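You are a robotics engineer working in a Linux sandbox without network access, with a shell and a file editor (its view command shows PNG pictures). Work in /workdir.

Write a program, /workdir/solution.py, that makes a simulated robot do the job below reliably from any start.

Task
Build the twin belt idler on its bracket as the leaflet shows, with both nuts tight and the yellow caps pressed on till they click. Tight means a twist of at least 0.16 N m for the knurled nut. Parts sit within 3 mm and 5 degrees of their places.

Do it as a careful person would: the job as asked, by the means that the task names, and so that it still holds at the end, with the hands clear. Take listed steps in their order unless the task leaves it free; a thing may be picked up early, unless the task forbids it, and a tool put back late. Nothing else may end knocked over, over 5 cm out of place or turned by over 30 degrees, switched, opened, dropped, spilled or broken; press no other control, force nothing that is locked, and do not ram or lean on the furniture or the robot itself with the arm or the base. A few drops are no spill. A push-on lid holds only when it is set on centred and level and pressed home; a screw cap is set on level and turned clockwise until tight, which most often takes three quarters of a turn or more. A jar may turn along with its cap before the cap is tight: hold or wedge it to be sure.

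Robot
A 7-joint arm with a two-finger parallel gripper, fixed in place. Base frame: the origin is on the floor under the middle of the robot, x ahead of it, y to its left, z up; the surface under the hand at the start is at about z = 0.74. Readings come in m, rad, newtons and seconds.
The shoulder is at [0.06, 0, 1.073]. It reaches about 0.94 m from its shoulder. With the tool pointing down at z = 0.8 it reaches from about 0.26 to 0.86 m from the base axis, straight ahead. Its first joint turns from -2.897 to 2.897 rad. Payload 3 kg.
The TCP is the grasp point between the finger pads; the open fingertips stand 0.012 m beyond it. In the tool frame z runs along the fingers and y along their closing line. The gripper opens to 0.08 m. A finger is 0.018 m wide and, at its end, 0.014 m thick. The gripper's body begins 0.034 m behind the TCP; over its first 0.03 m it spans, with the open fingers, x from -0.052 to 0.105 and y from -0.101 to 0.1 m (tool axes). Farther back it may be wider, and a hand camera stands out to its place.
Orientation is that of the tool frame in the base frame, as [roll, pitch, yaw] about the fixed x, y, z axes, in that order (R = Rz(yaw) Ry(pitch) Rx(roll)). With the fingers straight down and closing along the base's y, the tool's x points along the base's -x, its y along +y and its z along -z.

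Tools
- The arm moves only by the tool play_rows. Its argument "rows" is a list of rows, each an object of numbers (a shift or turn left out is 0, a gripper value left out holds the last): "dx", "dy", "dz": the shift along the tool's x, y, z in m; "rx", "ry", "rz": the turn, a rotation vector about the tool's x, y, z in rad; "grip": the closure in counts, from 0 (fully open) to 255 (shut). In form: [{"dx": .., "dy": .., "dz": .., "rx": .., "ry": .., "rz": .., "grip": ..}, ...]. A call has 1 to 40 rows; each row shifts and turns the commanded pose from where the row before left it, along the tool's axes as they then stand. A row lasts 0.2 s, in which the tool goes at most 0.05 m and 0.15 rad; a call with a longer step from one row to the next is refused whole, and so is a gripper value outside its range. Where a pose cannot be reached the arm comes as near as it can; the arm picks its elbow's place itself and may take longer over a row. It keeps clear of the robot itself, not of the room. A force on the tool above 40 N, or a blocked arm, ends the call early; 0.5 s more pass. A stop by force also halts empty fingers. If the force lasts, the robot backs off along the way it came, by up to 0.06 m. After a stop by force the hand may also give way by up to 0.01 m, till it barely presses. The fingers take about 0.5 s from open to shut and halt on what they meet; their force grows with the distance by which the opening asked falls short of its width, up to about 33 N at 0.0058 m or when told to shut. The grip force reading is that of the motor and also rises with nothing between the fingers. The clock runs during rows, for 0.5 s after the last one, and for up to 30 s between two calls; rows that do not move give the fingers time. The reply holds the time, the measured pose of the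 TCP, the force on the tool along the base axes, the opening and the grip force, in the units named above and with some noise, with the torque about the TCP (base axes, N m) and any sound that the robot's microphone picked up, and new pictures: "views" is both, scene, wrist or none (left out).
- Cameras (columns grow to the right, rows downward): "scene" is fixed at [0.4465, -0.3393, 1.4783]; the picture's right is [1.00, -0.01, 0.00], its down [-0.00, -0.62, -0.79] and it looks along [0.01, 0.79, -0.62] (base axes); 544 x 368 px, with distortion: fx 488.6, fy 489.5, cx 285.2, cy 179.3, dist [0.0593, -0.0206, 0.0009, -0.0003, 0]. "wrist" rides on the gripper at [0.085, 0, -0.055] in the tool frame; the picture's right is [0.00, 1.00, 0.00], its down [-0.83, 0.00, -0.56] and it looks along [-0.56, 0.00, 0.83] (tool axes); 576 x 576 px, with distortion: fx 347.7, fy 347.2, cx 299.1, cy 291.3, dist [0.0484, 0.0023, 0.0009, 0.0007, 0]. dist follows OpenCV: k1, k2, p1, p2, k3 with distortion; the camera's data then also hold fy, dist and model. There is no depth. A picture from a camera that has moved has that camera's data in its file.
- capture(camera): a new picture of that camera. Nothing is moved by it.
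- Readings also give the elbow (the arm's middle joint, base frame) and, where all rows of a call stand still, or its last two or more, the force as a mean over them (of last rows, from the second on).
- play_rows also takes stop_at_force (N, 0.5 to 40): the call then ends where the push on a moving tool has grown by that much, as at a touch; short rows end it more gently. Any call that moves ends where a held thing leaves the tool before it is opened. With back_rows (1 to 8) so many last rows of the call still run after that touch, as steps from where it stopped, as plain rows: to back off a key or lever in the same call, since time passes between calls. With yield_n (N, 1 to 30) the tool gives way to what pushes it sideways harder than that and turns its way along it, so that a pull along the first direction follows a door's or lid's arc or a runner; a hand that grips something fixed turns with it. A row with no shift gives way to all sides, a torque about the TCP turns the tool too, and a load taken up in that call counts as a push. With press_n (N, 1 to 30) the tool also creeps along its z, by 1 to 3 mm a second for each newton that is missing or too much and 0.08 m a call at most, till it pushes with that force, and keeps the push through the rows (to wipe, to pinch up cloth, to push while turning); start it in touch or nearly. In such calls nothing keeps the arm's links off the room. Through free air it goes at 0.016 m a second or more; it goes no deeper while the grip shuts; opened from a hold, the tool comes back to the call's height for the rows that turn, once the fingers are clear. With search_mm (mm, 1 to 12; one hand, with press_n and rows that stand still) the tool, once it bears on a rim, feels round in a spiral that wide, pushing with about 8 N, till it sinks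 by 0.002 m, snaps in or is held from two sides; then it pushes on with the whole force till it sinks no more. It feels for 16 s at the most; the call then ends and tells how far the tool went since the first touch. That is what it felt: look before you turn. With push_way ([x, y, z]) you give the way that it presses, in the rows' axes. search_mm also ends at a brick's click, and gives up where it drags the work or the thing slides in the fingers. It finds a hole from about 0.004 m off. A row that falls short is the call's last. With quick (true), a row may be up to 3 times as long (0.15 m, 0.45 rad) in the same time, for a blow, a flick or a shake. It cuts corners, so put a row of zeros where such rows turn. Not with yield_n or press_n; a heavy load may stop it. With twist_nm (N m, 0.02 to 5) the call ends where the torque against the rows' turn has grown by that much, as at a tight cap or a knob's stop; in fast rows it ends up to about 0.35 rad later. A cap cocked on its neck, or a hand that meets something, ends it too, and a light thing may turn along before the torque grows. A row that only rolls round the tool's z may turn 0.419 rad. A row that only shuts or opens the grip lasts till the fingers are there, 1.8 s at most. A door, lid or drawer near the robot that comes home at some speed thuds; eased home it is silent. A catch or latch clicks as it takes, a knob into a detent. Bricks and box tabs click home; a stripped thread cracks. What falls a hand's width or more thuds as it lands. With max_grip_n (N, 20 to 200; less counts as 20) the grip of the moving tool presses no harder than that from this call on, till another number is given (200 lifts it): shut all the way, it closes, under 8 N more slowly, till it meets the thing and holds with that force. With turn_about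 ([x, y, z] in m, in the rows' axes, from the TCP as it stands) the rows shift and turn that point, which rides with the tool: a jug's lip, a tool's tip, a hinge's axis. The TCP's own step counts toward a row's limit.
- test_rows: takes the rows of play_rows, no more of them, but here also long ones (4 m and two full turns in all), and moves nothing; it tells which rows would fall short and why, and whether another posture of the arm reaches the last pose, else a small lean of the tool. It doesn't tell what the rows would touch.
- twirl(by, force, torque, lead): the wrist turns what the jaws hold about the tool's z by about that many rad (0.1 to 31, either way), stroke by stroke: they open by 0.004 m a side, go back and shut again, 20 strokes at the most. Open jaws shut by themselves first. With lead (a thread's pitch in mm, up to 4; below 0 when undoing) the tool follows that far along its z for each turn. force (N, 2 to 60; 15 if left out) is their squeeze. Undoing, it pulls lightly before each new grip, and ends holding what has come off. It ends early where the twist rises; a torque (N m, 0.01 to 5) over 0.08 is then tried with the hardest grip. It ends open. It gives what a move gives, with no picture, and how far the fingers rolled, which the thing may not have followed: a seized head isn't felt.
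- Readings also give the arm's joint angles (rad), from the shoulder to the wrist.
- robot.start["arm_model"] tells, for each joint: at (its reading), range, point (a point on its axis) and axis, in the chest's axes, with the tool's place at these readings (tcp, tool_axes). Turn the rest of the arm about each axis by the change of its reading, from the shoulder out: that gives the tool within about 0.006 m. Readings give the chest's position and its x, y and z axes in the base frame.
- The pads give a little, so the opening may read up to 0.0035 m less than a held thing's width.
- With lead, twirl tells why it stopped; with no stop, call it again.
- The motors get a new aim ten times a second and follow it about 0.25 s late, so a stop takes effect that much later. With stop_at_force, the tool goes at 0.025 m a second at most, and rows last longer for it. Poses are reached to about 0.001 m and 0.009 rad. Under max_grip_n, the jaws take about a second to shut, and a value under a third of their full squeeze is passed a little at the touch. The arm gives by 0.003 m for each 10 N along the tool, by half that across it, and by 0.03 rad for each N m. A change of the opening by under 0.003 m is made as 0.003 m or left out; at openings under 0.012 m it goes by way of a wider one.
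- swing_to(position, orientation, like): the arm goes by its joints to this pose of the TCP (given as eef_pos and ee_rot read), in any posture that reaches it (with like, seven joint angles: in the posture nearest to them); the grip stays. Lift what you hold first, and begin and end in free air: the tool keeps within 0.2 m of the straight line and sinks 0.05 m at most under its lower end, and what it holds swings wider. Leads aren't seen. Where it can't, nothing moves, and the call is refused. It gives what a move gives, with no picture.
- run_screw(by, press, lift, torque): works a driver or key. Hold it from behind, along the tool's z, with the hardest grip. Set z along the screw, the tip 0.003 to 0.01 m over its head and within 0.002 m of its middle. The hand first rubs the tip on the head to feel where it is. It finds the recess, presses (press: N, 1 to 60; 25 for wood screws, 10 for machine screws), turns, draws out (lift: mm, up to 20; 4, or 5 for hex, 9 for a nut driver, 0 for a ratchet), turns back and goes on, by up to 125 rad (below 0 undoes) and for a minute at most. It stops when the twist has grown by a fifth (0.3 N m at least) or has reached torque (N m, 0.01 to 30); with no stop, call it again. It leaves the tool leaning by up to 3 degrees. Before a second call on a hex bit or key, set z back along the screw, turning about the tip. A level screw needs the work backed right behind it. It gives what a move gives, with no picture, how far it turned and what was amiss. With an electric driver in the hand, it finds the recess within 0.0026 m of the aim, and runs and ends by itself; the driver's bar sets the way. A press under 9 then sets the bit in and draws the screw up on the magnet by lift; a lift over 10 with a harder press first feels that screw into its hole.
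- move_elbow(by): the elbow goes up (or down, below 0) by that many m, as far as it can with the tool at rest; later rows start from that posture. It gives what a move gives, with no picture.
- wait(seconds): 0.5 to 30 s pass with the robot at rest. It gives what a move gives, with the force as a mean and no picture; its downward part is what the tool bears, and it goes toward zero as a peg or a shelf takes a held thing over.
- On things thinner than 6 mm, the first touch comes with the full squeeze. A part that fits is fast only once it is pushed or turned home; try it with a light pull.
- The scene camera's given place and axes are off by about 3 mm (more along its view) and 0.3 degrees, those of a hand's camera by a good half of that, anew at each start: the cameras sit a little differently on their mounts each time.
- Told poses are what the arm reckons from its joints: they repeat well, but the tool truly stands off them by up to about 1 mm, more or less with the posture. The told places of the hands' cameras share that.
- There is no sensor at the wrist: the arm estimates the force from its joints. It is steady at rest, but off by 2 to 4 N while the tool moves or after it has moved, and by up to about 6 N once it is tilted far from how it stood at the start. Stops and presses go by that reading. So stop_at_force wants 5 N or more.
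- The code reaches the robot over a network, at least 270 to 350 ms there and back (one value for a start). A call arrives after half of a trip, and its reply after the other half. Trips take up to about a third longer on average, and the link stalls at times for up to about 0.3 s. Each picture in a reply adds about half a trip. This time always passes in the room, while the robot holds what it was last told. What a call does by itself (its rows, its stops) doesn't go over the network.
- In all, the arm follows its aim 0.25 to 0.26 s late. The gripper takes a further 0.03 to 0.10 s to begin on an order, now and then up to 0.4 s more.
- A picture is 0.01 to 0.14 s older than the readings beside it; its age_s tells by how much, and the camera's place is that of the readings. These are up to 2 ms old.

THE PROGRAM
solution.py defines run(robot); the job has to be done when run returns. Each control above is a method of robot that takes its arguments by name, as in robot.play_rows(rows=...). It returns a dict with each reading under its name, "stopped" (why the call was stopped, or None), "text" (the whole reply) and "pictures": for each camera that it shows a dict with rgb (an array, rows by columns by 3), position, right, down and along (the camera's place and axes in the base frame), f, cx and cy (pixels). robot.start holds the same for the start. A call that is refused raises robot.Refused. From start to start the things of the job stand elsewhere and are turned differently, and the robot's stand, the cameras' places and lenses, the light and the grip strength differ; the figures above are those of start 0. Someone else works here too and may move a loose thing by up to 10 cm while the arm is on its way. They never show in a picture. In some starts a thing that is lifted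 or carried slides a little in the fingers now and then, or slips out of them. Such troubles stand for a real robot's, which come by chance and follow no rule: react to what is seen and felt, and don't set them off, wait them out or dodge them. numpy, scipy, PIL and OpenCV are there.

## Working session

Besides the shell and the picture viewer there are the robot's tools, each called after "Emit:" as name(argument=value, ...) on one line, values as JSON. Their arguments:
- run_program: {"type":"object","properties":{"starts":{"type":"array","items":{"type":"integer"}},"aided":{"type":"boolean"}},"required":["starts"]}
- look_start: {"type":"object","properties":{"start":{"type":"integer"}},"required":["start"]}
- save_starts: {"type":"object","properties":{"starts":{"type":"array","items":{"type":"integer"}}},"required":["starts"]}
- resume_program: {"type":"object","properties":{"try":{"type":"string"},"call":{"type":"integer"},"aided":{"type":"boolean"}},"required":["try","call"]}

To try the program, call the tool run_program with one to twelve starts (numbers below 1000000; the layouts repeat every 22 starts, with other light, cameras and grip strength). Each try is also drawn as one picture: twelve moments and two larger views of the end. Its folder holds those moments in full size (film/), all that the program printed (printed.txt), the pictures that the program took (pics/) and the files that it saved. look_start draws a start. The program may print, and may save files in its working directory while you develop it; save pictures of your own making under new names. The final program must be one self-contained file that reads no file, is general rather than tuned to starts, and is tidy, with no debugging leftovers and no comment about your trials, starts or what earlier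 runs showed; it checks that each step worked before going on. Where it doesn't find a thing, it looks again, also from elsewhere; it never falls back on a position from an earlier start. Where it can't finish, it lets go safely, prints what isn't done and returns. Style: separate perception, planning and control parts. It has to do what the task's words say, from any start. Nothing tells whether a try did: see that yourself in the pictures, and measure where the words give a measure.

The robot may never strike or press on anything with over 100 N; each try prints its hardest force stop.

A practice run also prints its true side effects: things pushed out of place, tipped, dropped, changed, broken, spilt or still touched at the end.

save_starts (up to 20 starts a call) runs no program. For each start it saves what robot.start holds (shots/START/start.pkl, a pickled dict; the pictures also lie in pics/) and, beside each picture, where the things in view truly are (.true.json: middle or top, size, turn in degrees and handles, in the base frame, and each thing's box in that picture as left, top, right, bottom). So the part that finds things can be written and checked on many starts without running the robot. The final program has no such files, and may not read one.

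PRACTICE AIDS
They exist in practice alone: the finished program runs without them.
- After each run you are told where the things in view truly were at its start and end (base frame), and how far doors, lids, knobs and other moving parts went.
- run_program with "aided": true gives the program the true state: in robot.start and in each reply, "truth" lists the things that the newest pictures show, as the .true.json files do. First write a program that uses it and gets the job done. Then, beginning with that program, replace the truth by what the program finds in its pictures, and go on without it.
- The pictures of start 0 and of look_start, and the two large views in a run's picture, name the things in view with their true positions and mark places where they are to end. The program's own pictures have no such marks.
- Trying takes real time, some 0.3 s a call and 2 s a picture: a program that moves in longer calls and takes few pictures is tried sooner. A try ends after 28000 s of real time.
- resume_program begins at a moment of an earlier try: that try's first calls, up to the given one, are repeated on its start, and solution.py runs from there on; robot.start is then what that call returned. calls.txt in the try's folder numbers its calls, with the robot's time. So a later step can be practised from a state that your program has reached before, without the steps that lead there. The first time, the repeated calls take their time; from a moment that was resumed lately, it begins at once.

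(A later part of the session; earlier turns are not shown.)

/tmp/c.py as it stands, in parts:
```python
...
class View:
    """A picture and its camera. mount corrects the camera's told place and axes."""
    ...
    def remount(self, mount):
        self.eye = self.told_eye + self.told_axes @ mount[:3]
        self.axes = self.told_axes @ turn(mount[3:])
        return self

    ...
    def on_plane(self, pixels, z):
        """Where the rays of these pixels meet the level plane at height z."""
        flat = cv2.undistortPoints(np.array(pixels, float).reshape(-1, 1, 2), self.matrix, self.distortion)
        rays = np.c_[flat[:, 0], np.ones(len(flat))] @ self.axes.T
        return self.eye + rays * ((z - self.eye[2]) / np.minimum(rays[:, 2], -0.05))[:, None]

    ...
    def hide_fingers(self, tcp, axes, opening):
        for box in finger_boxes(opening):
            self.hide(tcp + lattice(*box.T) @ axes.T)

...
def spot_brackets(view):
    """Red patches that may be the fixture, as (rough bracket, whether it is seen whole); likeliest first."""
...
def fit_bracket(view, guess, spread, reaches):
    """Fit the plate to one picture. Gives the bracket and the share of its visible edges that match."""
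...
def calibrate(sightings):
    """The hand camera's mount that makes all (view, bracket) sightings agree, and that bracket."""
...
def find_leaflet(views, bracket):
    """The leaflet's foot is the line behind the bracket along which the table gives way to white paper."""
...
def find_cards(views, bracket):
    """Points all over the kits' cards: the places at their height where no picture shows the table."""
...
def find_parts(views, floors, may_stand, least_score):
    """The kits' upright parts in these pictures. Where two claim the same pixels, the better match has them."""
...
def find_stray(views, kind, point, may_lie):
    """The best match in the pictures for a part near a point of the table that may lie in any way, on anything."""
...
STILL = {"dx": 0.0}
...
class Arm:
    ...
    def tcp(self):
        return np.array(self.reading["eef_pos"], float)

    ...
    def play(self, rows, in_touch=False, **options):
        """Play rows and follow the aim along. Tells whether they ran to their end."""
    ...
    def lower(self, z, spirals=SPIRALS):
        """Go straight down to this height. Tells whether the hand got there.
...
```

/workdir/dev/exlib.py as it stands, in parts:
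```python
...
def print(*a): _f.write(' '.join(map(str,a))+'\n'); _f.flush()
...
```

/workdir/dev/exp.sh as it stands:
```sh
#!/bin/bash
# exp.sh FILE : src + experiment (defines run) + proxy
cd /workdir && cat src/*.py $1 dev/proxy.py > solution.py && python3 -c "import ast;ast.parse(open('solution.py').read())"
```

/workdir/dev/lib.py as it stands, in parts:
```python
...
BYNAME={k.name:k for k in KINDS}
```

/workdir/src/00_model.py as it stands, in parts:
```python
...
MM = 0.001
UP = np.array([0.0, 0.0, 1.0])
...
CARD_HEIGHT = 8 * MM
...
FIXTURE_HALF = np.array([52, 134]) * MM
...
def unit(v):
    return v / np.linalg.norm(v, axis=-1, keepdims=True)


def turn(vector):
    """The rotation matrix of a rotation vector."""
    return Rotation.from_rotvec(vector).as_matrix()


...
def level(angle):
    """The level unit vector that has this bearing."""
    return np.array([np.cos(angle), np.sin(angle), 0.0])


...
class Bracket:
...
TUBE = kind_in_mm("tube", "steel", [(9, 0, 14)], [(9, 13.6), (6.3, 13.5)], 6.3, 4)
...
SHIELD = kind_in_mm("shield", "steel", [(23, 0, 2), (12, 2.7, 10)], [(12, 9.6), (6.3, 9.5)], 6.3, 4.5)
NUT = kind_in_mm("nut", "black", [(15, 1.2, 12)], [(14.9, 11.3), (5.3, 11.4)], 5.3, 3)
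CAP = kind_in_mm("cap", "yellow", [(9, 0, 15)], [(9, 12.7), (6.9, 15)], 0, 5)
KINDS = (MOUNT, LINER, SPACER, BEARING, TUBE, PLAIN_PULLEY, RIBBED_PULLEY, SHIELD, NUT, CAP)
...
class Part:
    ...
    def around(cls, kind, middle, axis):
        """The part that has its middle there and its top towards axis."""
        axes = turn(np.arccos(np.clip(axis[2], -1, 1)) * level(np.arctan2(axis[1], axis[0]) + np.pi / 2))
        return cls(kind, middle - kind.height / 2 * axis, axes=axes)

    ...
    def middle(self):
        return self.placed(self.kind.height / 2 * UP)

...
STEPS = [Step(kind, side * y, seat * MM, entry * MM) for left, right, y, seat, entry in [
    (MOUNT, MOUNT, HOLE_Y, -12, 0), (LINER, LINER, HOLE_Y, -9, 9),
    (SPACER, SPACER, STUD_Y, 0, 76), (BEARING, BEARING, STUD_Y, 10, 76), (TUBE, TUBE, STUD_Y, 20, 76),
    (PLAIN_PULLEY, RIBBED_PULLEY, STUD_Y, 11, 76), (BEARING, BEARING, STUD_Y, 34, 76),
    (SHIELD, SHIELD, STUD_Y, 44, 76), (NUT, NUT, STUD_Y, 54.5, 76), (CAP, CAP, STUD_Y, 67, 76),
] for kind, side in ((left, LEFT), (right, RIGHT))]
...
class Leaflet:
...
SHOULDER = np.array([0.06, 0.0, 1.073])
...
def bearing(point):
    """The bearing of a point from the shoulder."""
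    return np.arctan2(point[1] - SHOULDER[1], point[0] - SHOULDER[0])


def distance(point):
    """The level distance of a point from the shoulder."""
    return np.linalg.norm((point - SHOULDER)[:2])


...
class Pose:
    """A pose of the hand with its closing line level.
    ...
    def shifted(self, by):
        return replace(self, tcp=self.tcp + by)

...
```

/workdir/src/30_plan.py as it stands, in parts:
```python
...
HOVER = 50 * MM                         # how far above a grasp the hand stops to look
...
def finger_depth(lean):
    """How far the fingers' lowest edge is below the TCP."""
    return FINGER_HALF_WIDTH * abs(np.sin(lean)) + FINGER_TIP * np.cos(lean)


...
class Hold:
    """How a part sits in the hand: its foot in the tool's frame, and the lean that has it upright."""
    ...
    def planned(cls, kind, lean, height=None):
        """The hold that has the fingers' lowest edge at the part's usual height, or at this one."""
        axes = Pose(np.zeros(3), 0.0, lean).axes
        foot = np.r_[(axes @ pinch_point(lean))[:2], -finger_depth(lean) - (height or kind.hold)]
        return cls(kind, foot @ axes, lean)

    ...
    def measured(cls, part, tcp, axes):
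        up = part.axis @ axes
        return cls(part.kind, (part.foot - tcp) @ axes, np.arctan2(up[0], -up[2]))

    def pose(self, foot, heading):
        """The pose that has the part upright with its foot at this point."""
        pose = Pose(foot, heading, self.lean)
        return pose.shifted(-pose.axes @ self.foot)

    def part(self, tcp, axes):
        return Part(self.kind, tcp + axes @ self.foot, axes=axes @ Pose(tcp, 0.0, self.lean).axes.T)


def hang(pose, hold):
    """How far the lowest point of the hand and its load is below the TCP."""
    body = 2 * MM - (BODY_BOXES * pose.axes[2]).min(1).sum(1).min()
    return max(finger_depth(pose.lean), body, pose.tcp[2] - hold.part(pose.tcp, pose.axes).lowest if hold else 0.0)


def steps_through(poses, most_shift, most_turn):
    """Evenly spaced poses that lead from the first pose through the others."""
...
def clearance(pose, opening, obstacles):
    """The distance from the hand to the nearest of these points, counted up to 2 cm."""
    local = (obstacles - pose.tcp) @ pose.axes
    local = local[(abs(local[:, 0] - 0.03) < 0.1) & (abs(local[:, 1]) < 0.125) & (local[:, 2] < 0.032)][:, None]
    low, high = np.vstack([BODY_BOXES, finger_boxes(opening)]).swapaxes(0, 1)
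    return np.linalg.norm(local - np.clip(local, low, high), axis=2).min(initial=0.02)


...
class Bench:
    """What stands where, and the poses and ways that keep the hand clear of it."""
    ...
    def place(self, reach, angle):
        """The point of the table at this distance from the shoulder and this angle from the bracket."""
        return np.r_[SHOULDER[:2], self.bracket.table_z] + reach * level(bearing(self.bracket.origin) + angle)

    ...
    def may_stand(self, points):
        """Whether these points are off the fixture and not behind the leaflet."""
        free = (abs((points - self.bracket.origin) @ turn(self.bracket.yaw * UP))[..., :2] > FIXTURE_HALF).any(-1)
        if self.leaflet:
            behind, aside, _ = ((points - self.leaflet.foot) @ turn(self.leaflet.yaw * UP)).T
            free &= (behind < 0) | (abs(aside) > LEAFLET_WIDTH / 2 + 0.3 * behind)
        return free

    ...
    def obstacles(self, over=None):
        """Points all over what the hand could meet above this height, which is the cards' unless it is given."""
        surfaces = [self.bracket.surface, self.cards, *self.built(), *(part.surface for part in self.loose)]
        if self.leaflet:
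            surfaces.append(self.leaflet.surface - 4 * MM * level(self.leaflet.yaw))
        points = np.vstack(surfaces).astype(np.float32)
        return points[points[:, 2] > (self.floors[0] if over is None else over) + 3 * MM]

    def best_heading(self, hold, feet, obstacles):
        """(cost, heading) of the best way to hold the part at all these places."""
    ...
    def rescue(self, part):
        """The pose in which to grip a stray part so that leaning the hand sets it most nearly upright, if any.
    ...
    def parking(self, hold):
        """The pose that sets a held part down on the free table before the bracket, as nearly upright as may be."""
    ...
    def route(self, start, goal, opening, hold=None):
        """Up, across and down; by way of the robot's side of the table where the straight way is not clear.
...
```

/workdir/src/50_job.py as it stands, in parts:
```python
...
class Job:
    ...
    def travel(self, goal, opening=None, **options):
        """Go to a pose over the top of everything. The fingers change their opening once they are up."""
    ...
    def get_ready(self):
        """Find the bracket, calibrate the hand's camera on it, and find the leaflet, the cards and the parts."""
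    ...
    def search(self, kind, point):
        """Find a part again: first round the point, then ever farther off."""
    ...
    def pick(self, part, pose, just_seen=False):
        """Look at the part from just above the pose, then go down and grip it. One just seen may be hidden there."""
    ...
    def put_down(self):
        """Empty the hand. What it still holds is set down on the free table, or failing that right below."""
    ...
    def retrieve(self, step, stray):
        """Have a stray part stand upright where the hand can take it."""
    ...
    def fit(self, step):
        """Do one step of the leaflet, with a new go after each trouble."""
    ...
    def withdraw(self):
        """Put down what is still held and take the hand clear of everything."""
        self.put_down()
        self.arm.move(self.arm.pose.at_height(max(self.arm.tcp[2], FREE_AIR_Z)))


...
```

View /workdir/start0/pics/000_scene.png

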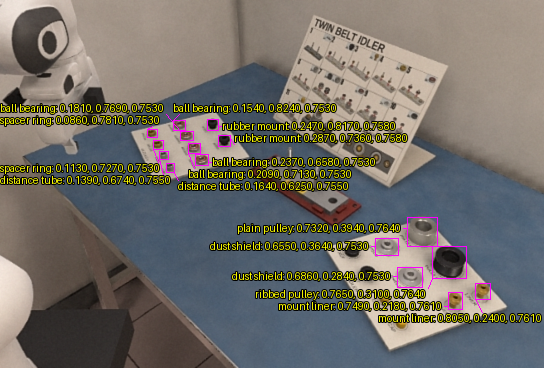

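```bash
cd /workdir && cat > dev/t_flip.py <<'EOF'
from lib import *
import json
def dbg(*a): print(*a)
def tag(**k): pass
D='/workdir/runs/052_start573/pics/'
fs=sorted(glob.glob(D+'*_wrist.png'))
def load(f,mount=np.zeros(6)):
    p=json.load(open(f[:-3]+'json')); p['rgb']=cv2.imread(f)[...,::-1]
    v=View(p,mount)
    C=np.column_stack([[0,1,0],[-.827,0,-.562],[-.562,0,.827]]); A=v.told_axes@C.T
    v.hide_fingers(v.told_eye-A@[.085,0,-.055],A,.08); return v
V=[load(f) for f in fs[1:10]]
b,_=fit_bracket(V[0],spot_brackets(V[0])[0][0],4*MM,(12,8,4,2.5))
S=[(V[0],b)]+[(v,fit_bracket(v,b,4*MM,(12,8,4,2.5))[0]) for v in V[1:5]]
m,b,mis=calibrate(S); print(m*1e3,b,mis)
for v in V: v.remount(m)
B=Bench(b,find_leaflet([V[0]]+V[5:],b))
parts=find_parts(V[5:],B.floors,B.may_stand,.45)
c=find_cards([V[0]]+V[5:],b); B.cards=c[B.may_stand(c)]
B.loose=[p for p in parts if p.kind in (NUT,CAP)]; B.done=STEPS[:15]
print([(p.kind.name,p.foot.round(3)) for p in parts])
pickle.dump(dict(m=m,o=b.origin,yaw=b.yaw,lf=(B.leaflet.foot,B.leaflet.yaw),cards=B.cards,loose=[(p.kind.name,p.foot) for p in B.loose]),open('/workdir/dev/b573.pkl','wb'))
W=[load(f,m) for f in fs[-3:]]
pt=W[1].on_plane([[299,291]],b.table_z)[0]
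s=find_stray(W,SHIELD,pt,B.may_lie); print(s.middle*1e3,s.tilt,s.score,s.lowest)
t=time.time(); p=B.rescue(s); print(p,p.wind,time.time()-t)
h=Hold.measured(s,p.tcp,p.axes); print(h.foot*1e3,h.lean)
q=B.parking(h); print(q,q.wind,distance(q.tcp),(h.part(q.tcp,q.axes).lowest-b.table_z)*1e3,h.part(q.tcp,q.axes).tilt)
for w in B.route(p,q.shifted(15*MM*UP),.046,h): print(w.tcp*1e3,'%.2f %.2f'%(w.wind,w.lean))
print([round(hang(Pose(np.zeros(3),0,l),None)*1e3,1) for l in (-.5,-.25,0,.6,.7,.9,1.45)],[round(finger_depth(l)*1e3,1) for l in (-.5,-.25,0,.6,.7,.9,1.45)])
EOF
cd dev && python3 t_flip.py
```

```text
[ 0.7   0.09 -3.66  1.38 -0.31  2.02] Bracket(origin=array([0.49, 0.56, 0.76]), yaw=np.float64(0.7828953926379505)) 0.12376659748337387
[('spacer', array([0.15, 0.71, 0.75])), ('nut', array([0.57, 0.28, 0.75])), ('spacer', array([0.1 , 0.75, 0.75])), ('cap', array([0.65, 0.19, 0.75])), ('bearing', array([0.29, 0.68, 0.75])), ('nut', array([0.53, 0.32, 0.75])), ('rubber mount', array([0.31, 0.77, 0.75])), ('bearing', array([0.24, 0.72, 0.75])), ('bearing', array([0.2 , 0.77, 0.75])), ('bearing', array([0.15, 0.81, 0.75])), ('rubber mount', array([0.24, 0.83, 0.75])), ('liner', array([0.73, 0.27, 0.75])), ('ribbed pulley', array([0.71, 0.36, 0.75])), ('cap', array([0.61, 0.23, 0.75])), ('liner', array([0.77, 0.31, 0.75])), ('shield', array([0.59, 0.37, 0.75])), ('shield', array([0.65, 0.3 , 0.75])), ('plain pulley', array([0.65, 0.42, 0.75])), ('tube', array([0.19, 0.66, 0.75])), ('tube', array([0.23, 0.63, 0.75]))]
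[604.88 357.73 752.62] 3.105356981444521 0.8105651338795057 0.7471955091298168
Pose(tcp=array([0.61, 0.36, 0.76]), heading=np.float64(4.981158515280276), lean=np.float64(-0.5)) 4.402398068650442 0.10611844062805176
[ 1.99 -0.    7.14] 2.605385415021825
Pose(tcp=array([0.33, 0.49, 0.79]), heading=np.float64(5.778561846675234), lean=np.float64(1.45)) 4.71238898038469 0.5636902175023868 29.881998424595047 1.1553854150218248
[605.28 356.29 873.88] 4.40 -0.50
[605.28 356.29 873.88] 4.40 -0.50
[332.53 493.43 905.54] 4.71 1.45
[332.53 493.43 905.54] 4.71 1.45
[332.53 493.43 805.04] 4.71 1.45
[np.float64(14.8), np.float64(13.9), np.float64(12.0), np.float64(15.0), np.float64(15.0), np.float64(16.2), np.float64(49.3)] [np.float64(14.8), np.float64(13.9), np.float64(12.0), np.float64(15.0), np.float64(15.0), np.float64(14.5), np.float64(10.4)]
```

```bash
cd /workdir && python3 - <<'EOF'
import pickle,numpy as np
d=pickle.load(open('dev/b573.pkl','rb'))
src='''
_D=dict(m=%r,o=%r,yaw=%r,lf=(%r,%r),loose=%r,cards=%r)
def run(robot):
    job=Job(robot); job.mount=np.array(_D['m'])
    B=job.bench=Bench(Bracket(np.array(_D['o']),_D['yaw']),Leaflet(np.array(_D['lf'][0]),_D['lf'][1]))
    B.cards=np.array(_D['cards']); B.done=STEPS[:15]
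    B.loose=[Part({k.name:k for k in KINDS}[n],np.array(f)) for n,f in _D['loose']]
    step=STEPS[15]
    lg=job.let_go
    def let_go():
        if job.arm.pose.lean>1:
            dbg('JOINTS',job.arm.reading['joint angles']); job.arm.play([STILL],views='both'); lg(); job.arm.play([STILL],views='both')
        else: lg()
    job.let_go=let_go
    at=job.arm.tcp+0.08*level(bearing(job.arm.tcp))
    for k in range(3):
        job.retrieve(step,job.search(SHIELD,at))
        part=B.loose[-1]; print('righted',part.foot.round(3))
        if k==2: break
        B.loose.pop()
        h=Hold.planned(SHIELD,-0.5)
        job.pick(part,h.pose(part.foot,B.best_heading(h,[part.foot],B.obstacles(over=part.foot[2]))[1]))
        q=B.parking(replace(job.hold,lean=2.6))
        job.travel(q.shifted(15*MM*UP)); job.arm.lower(q.tcp[2],spirals=(0.0,)); job.let_go(); at=job.arm.tcp
    for step in STEPS[15:16]: job.fit(step)
    job.withdraw()
'''%(d['m'].tolist(),d['o'].tolist(),float(d['yaw']),d['lf'][0].tolist(),float(d['lf'][1]),[(n,f.tolist()) for n,f in d['loose']],d['cards'].round(4).tolist())
open('dev/x_flip.py','w').write(src)
EOF
dev/exp.sh dev/x_flip.py
```

```text
(no output)
```

Emit:
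resume_program(try="052_start573", call=155)

```text
start 573: the program ran to its end; ended at 898 s after 78 calls; force stops 0; side effects: none; picture: runs/053_start573/film.png
truly, at the start (base frame, m): spacer ring middle [0.103, 0.747, 0.753], turned -44.0 degrees; ball bearing middle [0.153, 0.81, 0.753], turned -44.0 degrees; ball bearing middle [0.242, 0.725, 0.753], turned -44.0 degrees; distance tube middle [0.19, 0.664, 0.755], turned -44.0 degrees; plain pulley middle [0.646, 0.423, 0.764], turned -46.0 degrees; dust shield middle [0.586, 0.366, 0.753], turned -46.0 degrees; rubber mount middle [0.243, 0.835, 0.758], turned -44.0 degrees; mount liner middle [0.772, 0.308, 0.761], turned -46.0 degrees; spacer ring middle [0.147, 0.706, 0.753], turned -44.0 degrees; ball bearing middle [0.198, 0.768, 0.753], turned -44.0 degrees; ball bearing middle [0.287, 0.682, 0.753], turned -44.0 degrees; distance tube middle [0.23, 0.626, 0.755], turned -44.0 degrees; ribbed pulley middle [0.708, 0.358, 0.764], turned -46.0 degrees; dust shield middle [0.645, 0.305, 0.753], turned -46.0 degrees; rubber mount middle [0.308, 0.773, 0.758], turned -44.0 degrees; mount liner middle [0.728, 0.267, 0.761], turned -46.0 degrees
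truly, at the end (base frame, m): plain pulley middle [0.458, 0.588, 0.789], turned -27.0 degrees; dust shield middle [0.458, 0.588, 0.811], turned -26.0 degrees; rubber mount middle [0.554, 0.492, 0.76], turned -60.0 degrees; mount liner middle [0.554, 0.492, 0.766], turned -13.0 degrees; ribbed pulley middle [0.518, 0.529, 0.789], turned -26.0 degrees; dust shield middle [0.518, 0.529, 0.811], turned -118.0 degrees; rubber mount middle [0.422, 0.625, 0.76], turned -90.0 degrees; mount liner middle [0.422, 0.625, 0.766], turned -37.0 degrees; knurled nut middle [0.525, 0.324, 0.754], turned -46.0 degrees; thread cap middle [0.612, 0.232, 0.755], turned -46.0 degrees; knurled nut middle [0.569, 0.278, 0.754], turned -46.0 degrees; thread cap middle [0.65, 0.192, 0.755], turned -46.0 degrees; idler bracket middle [0.488, 0.559, 0.793], turned -45.0 degrees; idler leaflet middle [0.726, 0.604, 0.873], turned -39.0 degrees; pulley parts board middle [0.644, 0.311, 0.75], turned -46.0 degrees; bearing parts board middle [0.217, 0.743, 0.744], turned -44.0 degrees
righted [0.314 0.507 0.74 ]
righted [0.388 0.453 0.74 ]
righted [0.389 0.459 0.74 ]
```

```bash
cd /workdir; cp final_052.py solution.py; cut -c1-210 runs/053_start573/log.txt | head -75; ls runs/053_start573/pics | grep scene.png
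```

```text
  #1 t417/2 4 {'views': 'wrist'} [0.4563, 0.4562, 0.9408] F [-0.6, 1.5, -0.3] T -0.06 q7 -0.173 w 0.0802 0.0 
  #2 t419/3 4 {'views': 'wrist'} [0.4172, 0.506, 0.8996] F [-1.2, 1.0, -0.3] T 0.0 q7 -0.094 w 0.0802 0.1 
  #3 t421/5 4 {'views': 'wrist'} [0.3582, 0.5259, 0.9399] F [-1.3, 1.4, -1.5] T -0.12 q7 0.03 w 0.0802 0.1 
ROUND shield [0.4593 0.5648 0.7402] (array([0.54  , 0.6116, 0.7621]), 'tilt 2.71 score 0.37')
  #4 t447/38 7 {'views': 'wrist'} [0.5318, 0.5037, 0.9411] F [-0.6, 0.5, -0.4] T -0.13 q7 -0.201 w 0.0802 0.0 
  #5 t449/39 4 {'views': 'wrist'} [0.496, 0.5552, 0.9002] F [-1.2, 1.0, -1.7] T -0.12 q7 -0.106 w 0.0802 0.0 
  #6 t450/41 4 {'views': 'wrist'} [0.4374, 0.5776, 0.9402] F [0.1, 0.7, -0.9] T -0.01 q7 -0.003 w 0.0802 0.1 
ROUND shield [0.54   0.6116 0.7402] (array([0.5547, 0.6183, 0.7553]), 'tilt 2.59 score 0.37')
  #7 t483/101 7 {'views': 'wrist'} [0.4544, 0.4157, 0.94] F [-2.2, 1.7, -1.7] T -0.11 q7 -0.18 w 0.0802 0.2 
  #8 t485/103 4 {'views': 'wrist'} [0.4184, 0.467, 0.8998] F [-1.3, -0.7, -1.2] T 0.0 q7 -0.093 w 0.0802 0.0 
  #9 t486/104 4 {'views': 'wrist'} [0.3595, 0.4884, 0.9401] F [-0.5, 0.9, -0.6] T -0.15 q7 0.051 w 0.0802 0.0 
ROUND shield [0.4618 0.5236 0.7402] (array([0.5676, 0.4624, 0.7639]), 'tilt 2.34 score 0.04')
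  #10 t510/132 7 {'views': 'wrist'} [0.5395, 0.5271, 0.9403] F [-2.2, 1.8, -1.5] T -0.03 q7 -0.183 w 0.0802 0.1 
  #11 t512/134 4 {'views': 'wrist'} [0.5033, 0.5776, 0.9003] F [-1.4, 0.1, -1.0] T -0.03 q7 -0.108 w 0.0802 0.1 
  #12 t513/135 4 {'views': 'wrist'} [0.4445, 0.5996, 0.94] F [-1.6, 2.0, -0.6] T -0.02 q7 -0.01 w 0.0802 0.0 
ROUND shield [0.5471 0.6346 0.7402] (array([0.6871, 0.5156, 0.7532]), 'tilt 2.82 score 0.26')
  #13 t545/179 6 {'views': 'wrist'} [0.3399, 0.5003, 0.9398] F [-0.6, 0.9, 1.2] T -0.17 q7 -0.155 w 0.0802 0.1 
  #14 t547/180 4 {'views': 'wrist'} [0.291, 0.5412, 0.9002] F [-0.7, 2.2, -0.5] T -0.09 q7 -0.073 w 0.0802 0.0 
  #15 t549/181 4 {'views': 'wrist'} [0.2291, 0.5479, 0.9408] F [-1.0, 1.4, 1.5] T -0.16 q7 0.068 w 0.0802 0.0 
ROUND shield [0.3198 0.6067 0.7402] (array([0.3863, 0.6185, 0.7756]), 'tilt 2.37 score 0.27')
  #16 t575/212 10 {'views': 'wrist'} [0.3699, 0.3043, 0.9404] F [-2.1, 0.2, -1.5] T -0.01 q7 -0.08 w 0.0802 0.1 
  #17 t576/214 4 {'views': 'wrist'} [0.3326, 0.3552, 0.9005] F [-1.4, 0.9, -0.8] T -0.22 q7 -0.003 w 0.0802 0.0 
  #18 t578/215 4 {'views': 'wrist'} [0.2738, 0.3773, 0.94] F [-0.3, 0.6, 0.1] T -0.08 q7 0.183 w 0.0802 0.0 
ROUND shield [0.3766 0.4125 0.7402] (array([0.5971, 0.356 , 0.757 ]), 'tilt 3.09 score 0.83')
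  #19 t598/238 10 {'views': 'wrist'} [0.5558, 0.2559, 0.9404] F [-1.0, 0.5, -0.1] T -0.08 q7 -0.229 w 0.0802 0.1 
  #20 t600/239 4 {'views': 'wrist'} [0.5371, 0.3164, 0.9004] F [-1.2, 0.7, -2.3] T -0.15 q7 -0.162 w 0.0802 0.0 
  #21 t601/240 4 {'views': 'wrist'} [0.4887, 0.3563, 0.9408] F [-1.1, 0.0, 0.2] T -0.18 q7 0.01 w 0.0802 0.1 
ROUND shield [0.5971 0.356  0.7402] (array([0.6044, 0.3579, 0.7528]), 'tilt 3.13 score 0.81')
RESCUE
  #22 t634/299 10 {'views': 'wrist'} [0.603, 0.3573, 0.8144] F [0.4, -0.4, -0.5] T 0.07 q7 0.337 w 0.0581 0.0 
hover [0.2687 0.1525 0.0293] 0.86
  #23 t636/300 4  [0.6027, 0.3576, 0.7957] F [1.8, -0.9, -1.1] T 0.06 q7 0.349 w 0.0581 0.0 
  #24 t639/301 9 {'stop_at_force': 8} [0.603, 0.3577, 0.7646] F [0.9, 0.0, -1.6] T 0.04 q7 0.353 w 0.0581 0.1 
lower -0.5 []
  #25 t641/303 2 {'views': 'wrist'} [0.603, 0.3577, 0.7646] F [1.0, -0.2, -1.6] T 0.04 q7 0.353 w 0.0448 34.6 
PARK Pose(tcp=array([0.3325, 0.4934, 0.79  ]), heading=np.float64(5.778561846675234), lean=np.float64(1.45)) 2.6288578326341354
  #26 t650/309 40 {'views': 'none'} [0.3317, 0.494, 0.9045] F [1.6, -1.2, -0.3] T 0.05 q7 -0.73 w 0.0448 35.2 
  #27 t652/311 9  [0.3325, 0.4938, 0.8036] F [3.6, -2.8, -2.7] T 0.14 q7 -0.525 w 0.0448 34.6 
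  #28 t654/312 6 {'stop_at_force': 8} [0.3324, 0.4935, 0.7894] F [3.2, -1.3, -1.8] T 0.1 q7 -0.515 w 0.0448 34.6 
lower -0.6 []
JOINTS [1.62, 0.963, -0.227, 1.71, -1.054, 1.508, -0.515]
  #29 t655/314 1 {'views': 'both'} [0.3324, 0.4935, 0.7894] F [3.1, -1.4, -1.8] T 0.12 q7 -0.515 w 0.0448 34.5 
  #30 t657/315 2  [0.3324, 0.4935, 0.7894] F [3.1, -1.4, -1.4] T 0.12 q7 -0.515 w 0.0505 0.1 
  #31 t658/317 1 {'views': 'both'} [0.3324, 0.4935, 0.7894] F [3.2, -1.3, -1.3] T 0.12 q7 -0.515 w 0.0505 0.0 
  #32 t660/318 5  [0.3326, 0.4934, 0.9053] F [4.4, -2.1, -3.2] T 0.1 q7 -0.623 w 0.0505 0.2 
  #33 t665/320 20 {'views': 'wrist'} [0.3415, 0.3857, 0.9397] F [-0.9, 0.9, -1.1] T -0.11 q7 -0.124 w 0.0798 0.0 
  #34 t667/321 4 {'views': 'wrist'} [0.2974, 0.4307, 0.8999] F [-2.4, 1.2, 0.2] T -0.08 q7 -0.026 w 0.0798 0.0 
  #35 t668/323 4 {'views': 'wrist'} [0.2363, 0.4428, 0.9401] F [-0.8, 1.3, -1.3] T -0.1 q7 0.127 w 0.0798 0.0 
ROUND shield [0.3324 0.4935 0.7402] (array([0.3137, 0.5069, 0.7449]), 'tilt 0.00 score 0.85')
  #36 t692/352 9 {'views': 'wrist'} [0.3138, 0.5056, 0.8101] F [-2.1, 4.9, -2.3] T -0.27 q7 -0.182 w 0.0357 0.1 
hover [-0.1694 -0.0912  0.2248] 0.88
  #37 t694/353 4  [0.3124, 0.5059, 0.7901] F [-0.7, 4.1, -4.3] T -0.22 q7 -0.18 w 0.0357 0.1 
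  #38 t696/354 9 {'stop_at_force': 8} [0.3129, 0.5053, 0.7596] F [-1.9, 2.2, 0.8] T -0.15 q7 -0.18 w 0.0357 0.1 
lower -0.2 []
  #39 t698/355 2 {'views': 'wrist'} [0.3129, 0.5053, 0.7596] F [-2.0, 2.0, 0.7] T -0.15 q7 -0.18 w 0.0228 34.9 
  #40 t707/362 39  [0.3326, 0.4935, 0.8047] F [2.5, -1.1, -2.5] T 0.18 q7 -0.518 w 0.0228 35.2 
  #41 t708/363 6 {'stop_at_force': 8} [0.3319, 0.4933, 0.7902] F [2.5, -0.8, -3.0] T 0.18 q7 -0.51 w 0.0228 35.0 
lower 0.2 []
JOINTS [1.621, 0.962, -0.229, 1.714, -1.054, 1.508, -0.51]
  #42 t710/364 1 {'views': 'both'} [0.3319, 0.4933, 0.7903] F [2.4, -0.8, -3.0] T 0.18 q7 -0.51 w 0.0228 34.8 
  #43 t711/365 2  [0.3319, 0.4933, 0.7903] F [2.3, -0.8, -2.3] T 0.18 q7 -0.51 w 0.0357 0.0 
  #44 t712/366 1 {'views': 'both'} [0.3319, 0.4933, 0.7903] F [2.2, -0.8, -2.4] T 0.19 q7 -0.51 w 0.0357 0.1 
  #45 t714/367 5  [0.3333, 0.4934, 0.9052] F [3.6, -0.7, -3.3] T -0.14 q7 -0.62 w 0.0357 0.0 
  #46 t719/370 20 {'views': 'wrist'} [0.3412, 0.3858, 0.94] F [-1.8, 1.6, 0.2] T -0.12 q7 -0.126 w 0.0798 0.1 
  #47 t721/371 4 {'views': 'wrist'} [0.2968, 0.4301, 0.8998] F [-1.6, 0.5, 0.7] T -0.13 q7 -0.03 w 0.0798 0.0 
  #48 t723/372 4 {'views': 'wrist'} [0.2359, 0.443, 0.9407] F [1.2, 2.0, -1.0] T -0.13 q7 0.126 w 0.0798 0.1 
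ROUND shield [0.3319 0.4933 0.7402] (array([0.3884, 0.4533, 0.7449]), 'tilt 0.00 score 0.86')
  #49 t748/403 7 {'views': 'wrist'} [0.3851, 0.3452, 0.9401] F [-1.3, 2.3, -0.2] T -0.06 q7 -0.126 w 0.0798 0.1 
  #50 t750/404 4 {'views': 'wrist'} [0.3459, 0.3952, 0.9004] F [-0.8, 0.4, 0.5] T -0.1 q7 -0.049 w 0.0798 0.0 
  #51 t752/405 4 {'views': 'wrist'} [0.2875, 0.4157, 0.9403] F [-1.7, 0.8, 0.0] T -0.02 q7 0.127 w 0.0798 0.1 
ROUND shield [0.3884 0.4533 0.7402] (array([0.3881, 0.4532, 0.7453]), 'tilt 0.00 score 0.86')
  #52 t784/465 9 {'views': 'wrist'} [0.3876, 0.4511, 0.8093] F [-2.0, 2.5, -1.3] T -0.22 q7 -0.225 w 0.0357 0.2 
hover [-0.2426 -0.1127  0.0994] 0.87
  #53 t786/466 4  [0.3869, 0.4515, 0.7898] F [-1.7, 2.3, -2.5] T -0.16 q7 -0.223 w 0.0357 0.2 
  #54 t789/467 9 {'stop_at_force': 8} [0.3871, 0.4516, 0.7595] F [-1.7, 2.2, -0.7] T -0.11 q7 -0.222 w 0.0357 0.1 
230_scene.png
232_scene.png
244_scene.png
246_scene.png
263_scene.png
265_scene.png
```

```bash
cd /workdir && python3 - <<'EOF'
import cv2,numpy as np
D='runs/053_start573/pics/'
a=[cv2.resize(cv2.imread(D+'%d_scene.png'%i)[60:330,20:400],None,fx=1.7,fy=1.7) for i in (230,232)]
import glob
w=sorted(glob.glob(D+'23[0-2]_wrist.png')); print(w)
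b=[cv2.resize(cv2.imread(f)[::-1,::-1],(646,646))[150:] for f in (w[0],w[-1])]
cv2.imwrite('pics/a.png',np.vstack([np.hstack(a),np.hstack(b)]))
EOF
```

```text
['runs/053_start573/pics/230_wrist.png', 'runs/053_start573/pics/232_wrist.png']
```

View /workdir/pics/a.png

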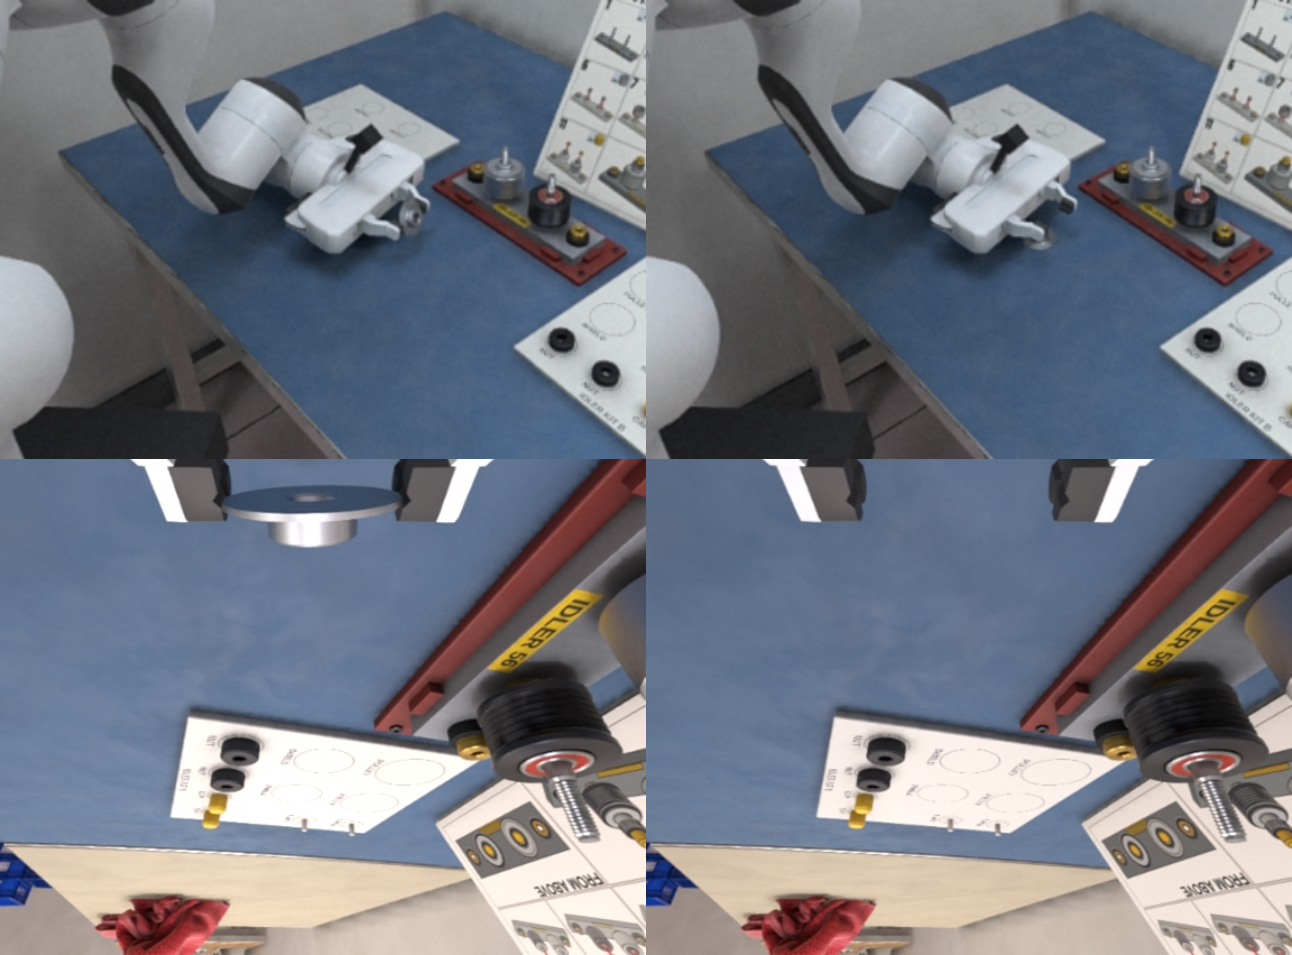

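```bash
cd /workdir && cat > dev/t_flip2.py <<'EOF'
from lib import *
def dbg(*a): pass
d=pickle.load(open('b573.pkl','rb'))
rng=np.random.default_rng(0)
for rot,sc in ((0,1),(-0.845,0.968)):
    R=turn(rot*UP); S0=np.r_[SHOULDER[:2],0]
    off=(sc-1)*np.r_[(R@(d['o']-S0))[:2],0]
    T=lambda p:(p-S0)@R.T+S0+off
    B=Bench(Bracket(T(d['o']),d['yaw']+rot),Leaflet(T(d['lf'][0]),d['lf'][1]+rot)); B.cards=T(d['cards']); B.done=STEPS[:14]
    B.loose=[Part(BYNAME[n],T(f)) for n,f in d['loose']]+[Part(SHIELD,T(np.array([.645,.305,.748])))]
    print(B.bracket)
    for i in range(24):
        p=B.place(rng.uniform(.5,.72),rng.uniform(-.45,.25))
        loc=(p-B.bracket.origin)@turn(B.bracket.yaw*UP)
        if (abs(loc[:2])<FIXTURE_HALF+.012).all(): continue
        if np.linalg.norm((B.cards-p)[:,:2],axis=1).min()<.006: p=p+CARD_HEIGHT*UP
        if any(np.linalg.norm((q.foot-p)[:2])<q.kind.radius+.023 for q in B.loose): continue
        s=Part.around(SHIELD,p+.005*UP,unit(np.r_[rng.normal(0,.02,2),-1])); B.tried=[]
        g=B.rescue(s)
        if g is None: print(loc,'NONE'); continue
        h=Hold.measured(s,g.tcp,g.axes); q=B.parking(h); w=B.route(g,q.shifted(.015*UP),.046,h)
        st=steps_through([g]+w,.02,.12); ob=B.obstacles()
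        print(loc[:2],'pick %.1f %.2f park %.1f %.2f tilt %.2f room %.0f'%(g.wind,g.lean,q.wind,q.lean,h.part(q.tcp,q.axes).tilt,1e3*min(clearance(x,.046,ob) for x in st)),all(map(reachable,st)))
EOF
cd dev && python3 t_flip2.py; grep -h "ROUND tube" ../runs/*/log.txt | grep -v "tilt 0.0" | awk '{print}' | sort | uniq | head -30; grep -l "ROUND tube" ../runs/*/log.txt
```

```text
Bracket(origin=array([0.49, 0.56, 0.76]), yaw=np.float64(0.7828953926379505))
[-0.06 -0.18] pick 3.0 -0.50 park 4.7 1.45 tilt 1.20 room 20 True
[-0.08  0.03] pick 2.9 -0.50 park 4.7 1.45 tilt 1.16 room 20 True
[-0.05 -0.22] pick 3.4 -0.50 park 4.7 1.45 tilt 1.18 room 20 True
[-0.13 -0.11] pick 2.0 -0.50 park 4.7 1.45 tilt 1.18 room 18 True
[-0.03  0.17] pick 4.0 -0.50 park 4.7 1.45 tilt 1.20 room 17 True
[-0.18  0.01] pick 3.2 -0.50 park 4.7 1.45 tilt 1.20 room 20 True
[-0.12  0.09] pick 3.2 -0.50 park 4.7 1.45 tilt 1.23 room 20 True
[-0.07 -0.15] pick 1.7 -0.50 park 4.7 1.45 tilt 1.20 room 17 True
[-0.14  0.08] pick 4.9 -0.50 park 4.7 1.45 tilt 1.18 room 18 True
[-0.2   0.04] pick 3.7 -0.50 park 4.7 1.45 tilt 1.17 room 20 True
[-0.12  0.05] pick 2.9 -0.50 park 4.7 1.45 tilt 1.17 room 20 True
[-0.18 -0.05] pick 3.5 -0.50 park 4.7 1.45 tilt 1.19 room 20 True
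[-0.19  0.09] pick 3.9 -0.50 park 4.7 1.45 tilt 1.15 room 20 True
[-0.09  0.11] pick 3.4 -0.50 park 4.7 1.45 tilt 1.18 room 16 True
[-0.09 -0.11] pick 3.6 -0.50 park 4.7 1.45 tilt 1.18 room 20 True
Bracket(origin=array([0.74, 0.05, 0.76]), yaw=np.float64(-0.06210460736204948))
[-0.08  0.05] pick 3.1 -0.50 park 5.0 1.45 tilt 1.18 room 20 True
[-0.16  0.01] pick 2.1 -0.50 park 5.0 1.45 tilt 1.16 room 20 True
[-0.19  0.05] pick 3.6 -0.50 park 5.0 1.45 tilt 1.18 room 20 True
[-0.18  0.1 ] pick 3.2 -0.50 park 5.0 1.45 tilt 1.19 room 20 True
[-0.08 -0.18] pick 2.6 -0.50 park 5.0 1.45 tilt 1.19 room 20 True
[-0.12 -0.06] pick 3.8 -0.50 park 5.0 1.45 tilt 1.19 room 20 True
[-0.18  0.01] pick 2.8 -0.50 park 5.0 1.45 tilt 1.15 room 20 True
[ 0.   -0.28] pick 1.5 -0.50 park 5.0 1.45 tilt 1.17 room 20 True
[-0.1 -0.1] pick 2.7 -0.50 park 5.0 1.45 tilt 1.20 room 20 True
[ 0.01 -0.2 ] pick 3.2 -0.50 park 5.0 1.45 tilt 1.16 room 20 True
[-0.07  0.06] pick 2.9 -0.50 park 5.0 1.45 tilt 1.17 room 20 True
[-0.1   0.06] pick 1.6 -0.50 park 5.0 1.45 tilt 1.17 room 20 True
[-0.1  -0.05] pick 2.8 -0.50 park 5.0 1.45 tilt 1.14 room 20 True
[-0.14 -0.11] pick 3.1 -0.50 park 5.0 1.45 tilt 1.20 room 20 True
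[-0.04 -0.17] pick 3.1 -0.50 park 5.0 1.45 tilt 1.18 room 18 True
ROUND tube [-0.0034  0.6569  0.74  ] (array([0.1556, 0.7158, 0.7513]), 'tilt 0.90 score 0.36')
ROUND tube [-0.0034  0.6569  0.74  ] (array([0.1881, 0.658 , 0.7554]), 'tilt 1.78 score 0.41')
ROUND tube [-0.0034  0.6569  0.74  ] (array([0.1892, 0.6586, 0.7544]), 'tilt 1.24 score 0.40')
ROUND tube [-0.0034  0.6569  0.74  ] (array([0.1917, 0.6615, 0.7552]), 'tilt 1.79 score 0.41')
ROUND tube [-0.0034  0.6569  0.74  ] (array([0.1939, 0.6649, 0.751 ]), 'tilt 1.04 score 0.41')
ROUND tube [-0.0169  0.7963  0.74  ] (array([0.1175, 0.7616, 0.7512]), 'tilt 1.51 score 0.35')
ROUND tube [-0.0169  0.7963  0.74  ] (array([0.118 , 0.7617, 0.7508]), 'tilt 1.50 score 0.37')
ROUND tube [-0.0169  0.7963  0.74  ] (array([0.1196, 0.7637, 0.7542]), 'tilt 1.60 score 0.36')
ROUND tube [-0.0169  0.7963  0.74  ] (array([0.1212, 0.7651, 0.7508]), 'tilt 1.49 score 0.35')
ROUND tube [-0.0169  0.7963  0.74  ] (array([0.1221, 0.7658, 0.7509]), 'tilt 1.54 score 0.36')
ROUND tube [0.01   0.5176 0.74  ] (array([0.1684, 0.7858, 0.7594]), 'tilt 0.81 score 0.40')
ROUND tube [0.01   0.5176 0.74  ] (array([0.1725, 0.7986, 0.7549]), 'tilt 0.80 score 0.43')
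ROUND tube [0.01   0.5176 0.74  ] (array([0.2052, 0.5636, 0.7564]), 'tilt 1.57 score 0.28')
ROUND tube [0.01   0.5176 0.74  ] (array([0.2065, 0.5622, 0.757 ]), 'tilt 1.46 score 0.26')
ROUND tube [0.0424 0.3796 0.74  ] (array([0.0525, 0.3863, 0.7573]), 'tilt 1.50 score 0.22')
ROUND tube [0.0424 0.3796 0.74  ] (array([0.0528, 0.3845, 0.7589]), 'tilt 1.52 score 0.19')
ROUND tube [0.0424 0.3796 0.74  ] (array([0.0531, 0.3834, 0.7601]), 'tilt 1.59 score 0.23')
ROUND tube [0.0424 0.3796 0.74  ] (array([0.0547, 0.3784, 0.7683]), 'tilt 1.59 score 0.22')
ROUND tube [0.0424 0.3796 0.74  ] (array([0.0548, 0.38  , 0.7663]), 'tilt 1.59 score 0.22')
ROUND tube [0.1085 0.3347 0.74  ] (array([0.2157, 0.6123, 0.7522]), 'tilt 0.70 score 0.38')
ROUND tube [0.1175 0.7616 0.74  ] (array([0.1908, 0.6609, 0.7516]), 'tilt 1.03 score 0.42')
ROUND tube [0.118  0.7617 0.74  ] (array([0.1916, 0.6607, 0.751 ]), 'tilt 1.05 score 0.43')
ROUND tube [0.1196 0.7637 0.74  ] (array([0.1944, 0.667 , 0.7509]), 'tilt 0.79 score 0.43')
ROUND tube [0.1221 0.7658 0.74  ] (array([0.1953, 0.6678, 0.7504]), 'tilt 0.81 score 0.43')
ROUND tube [0.1229 0.6486 0.7397] (array([0.172 , 0.6171, 0.7499]), 'tilt 1.50 score 0.39')
ROUND tube [0.1394 0.5139 0.7402] (array([0.1205, 0.3251, 0.7473]), 'tilt 1.43 score 0.46')
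ROUND tube [0.1396 0.5139 0.74  ] (array([0.1085, 0.3347, 0.7558]), 'tilt 1.25 score 0.37')
ROUND tube [0.1396 0.5139 0.74  ] (array([0.1727, 0.796 , 0.7526]), 'tilt 0.85 score 0.42')
ROUND tube [0.1396 0.5139 0.74  ] (array([0.1962, 0.658 , 0.7536]), 'tilt 1.11 score 0.37')
ROUND tube [0.1396 0.5139 0.74  ] (array([0.1976, 0.6586, 0.7582]), 'tilt 1.60 score 0.35')
../runs/023_start1/log.txt
../runs/023_start2/log.txt
../runs/024_start3/log.txt
../runs/024_start6/log.txt
../runs/024_start7/log.txt
../runs/026_start200/log.txt
../runs/037_start400/log.txt
../runs/037_start401/log.txt
../runs/037_start402/log.txt
../runs/037_start404/log.txt
../runs/037_start406/log.txt
../runs/037_start408/log.txt
../runs/037_start410/log.txt
../runs/037_start413/log.txt
../runs/046_start512/log.txt
../runs/048_start524/log.txt
../runs/050_start221/log.txt
../runs/050_start518/log.txt
../runs/050_start529/log.txt
../runs/051_start550/log.txt
```

```bash
cd /workdir && for r in 046_start512 048_start524 050_start221 050_start518 050_start529 051_start550 037_start400 037_start401 037_start402 037_start404 037_start406 037_start408 037_start410 037_start413; do echo $r $(grep -c "ROUND tube" runs/$r/log.txt) $(grep "ROUND tube" runs/$r/log.txt | tail -4 | grep -o "tilt.*'" | tr '\n' ' '); done; cat runs/037_start40[0-4]/printed.txt | cut -c1-150 | head -40
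```

```text
046_start512 2 tilt 0.00 score 0.74' tilt 0.00 score 0.73'
048_start524 2 tilt 0.00 score 0.84' tilt 0.00 score 0.84'
050_start221 2 tilt 0.00 score 0.64' tilt 0.00 score 0.67'
050_start518 2 tilt 0.00 score 0.87' tilt 0.00 score 0.84'
050_start529 2 tilt 0.00 score 0.81' tilt 0.00 score 0.81'
051_start550 2 tilt 0.00 score 0.83' tilt 0.00 score 0.84'
037_start400 220 tilt 0.93 score 0.49' tilt 0.92 score 0.45' tilt 0.91 score 0.49' tilt 1.50 score 0.41'
037_start401 2 tilt 0.00 score 0.77' tilt 0.00 score 0.75'
037_start402 3 tilt 1.49 score 0.62' tilt 1.48 score 0.62' tilt 0.00 score 0.86'
037_start404 2 tilt 0.00 score 0.66' tilt 0.00 score 0.85'
037_start406 42 tilt 1.45 score 0.50' tilt 0.00 score 0.37' tilt 1.17 score 0.43' tilt 1.47 score 0.54'
037_start408 3 tilt 0.00 score 0.78' tilt 0.00 score 0.78' tilt 0.00 score 0.87'
037_start410 2 tilt 0.00 score 0.78' tilt 0.00 score 0.77'
037_start413 3 tilt 0.00 score 0.68' tilt 0.00 score 0.68' tilt 0.00 score 0.86'
the right tube cannot be fitted
a liner is nowhere to be seen
```

```bash
cd /workdir && cat > dev/x_tube.py <<'EOF'

def run(robot):
    job=Job(robot); job.get_ready(); B=job.bench; step=STEPS[8]
    global SEARCH
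    SEARCH=[(0.56,0.1)]
    for k,part in enumerate([p for p in B.loose if p.kind is TUBE]):
        B.loose.remove(part)
        try:
            h=Hold.planned(TUBE,0.9)
            job.pick(part,h.pose(part.foot,B.best_heading(h,[part.foot,part.foot+HOVER*UP],B.obstacles(over=part.foot[2]))[1]))
            hold=job.hold
            spot=B.place(0.56,0.2) if k==0 else part.foot
            lh=Hold(TUBE,np.zeros(3),-0.5); tcp=spot+(hang(lh.pose(spot,0.0),hold)+0.5*MM)*UP
            q=lh.pose(tcp,B.best_heading(lh,[tcp],B.obstacles(over=spot[2]))[1]+(np.random.uniform(-1.2,1.2) if k==0 else 0))
            job.travel(q.shifted(15*MM*UP)); job.arm.lower(q.tcp[2],spirals=(0.0,)); job.let_go()
            dbg('LAID',job.arm.tcp)
            s=job.search(TUBE,job.arm.tcp); print('found',s.middle.round(3),'%.2f %.2f'%(s.tilt,s.score))
            job.retrieve(step,s); print('righted',B.loose[-1].foot.round(3))
        except (Trouble,Impasse) as e:
            print(k,e); job.put_down()
    job.withdraw()
EOF
dev/exp.sh dev/x_tube.py
```

```text
(no output)
```

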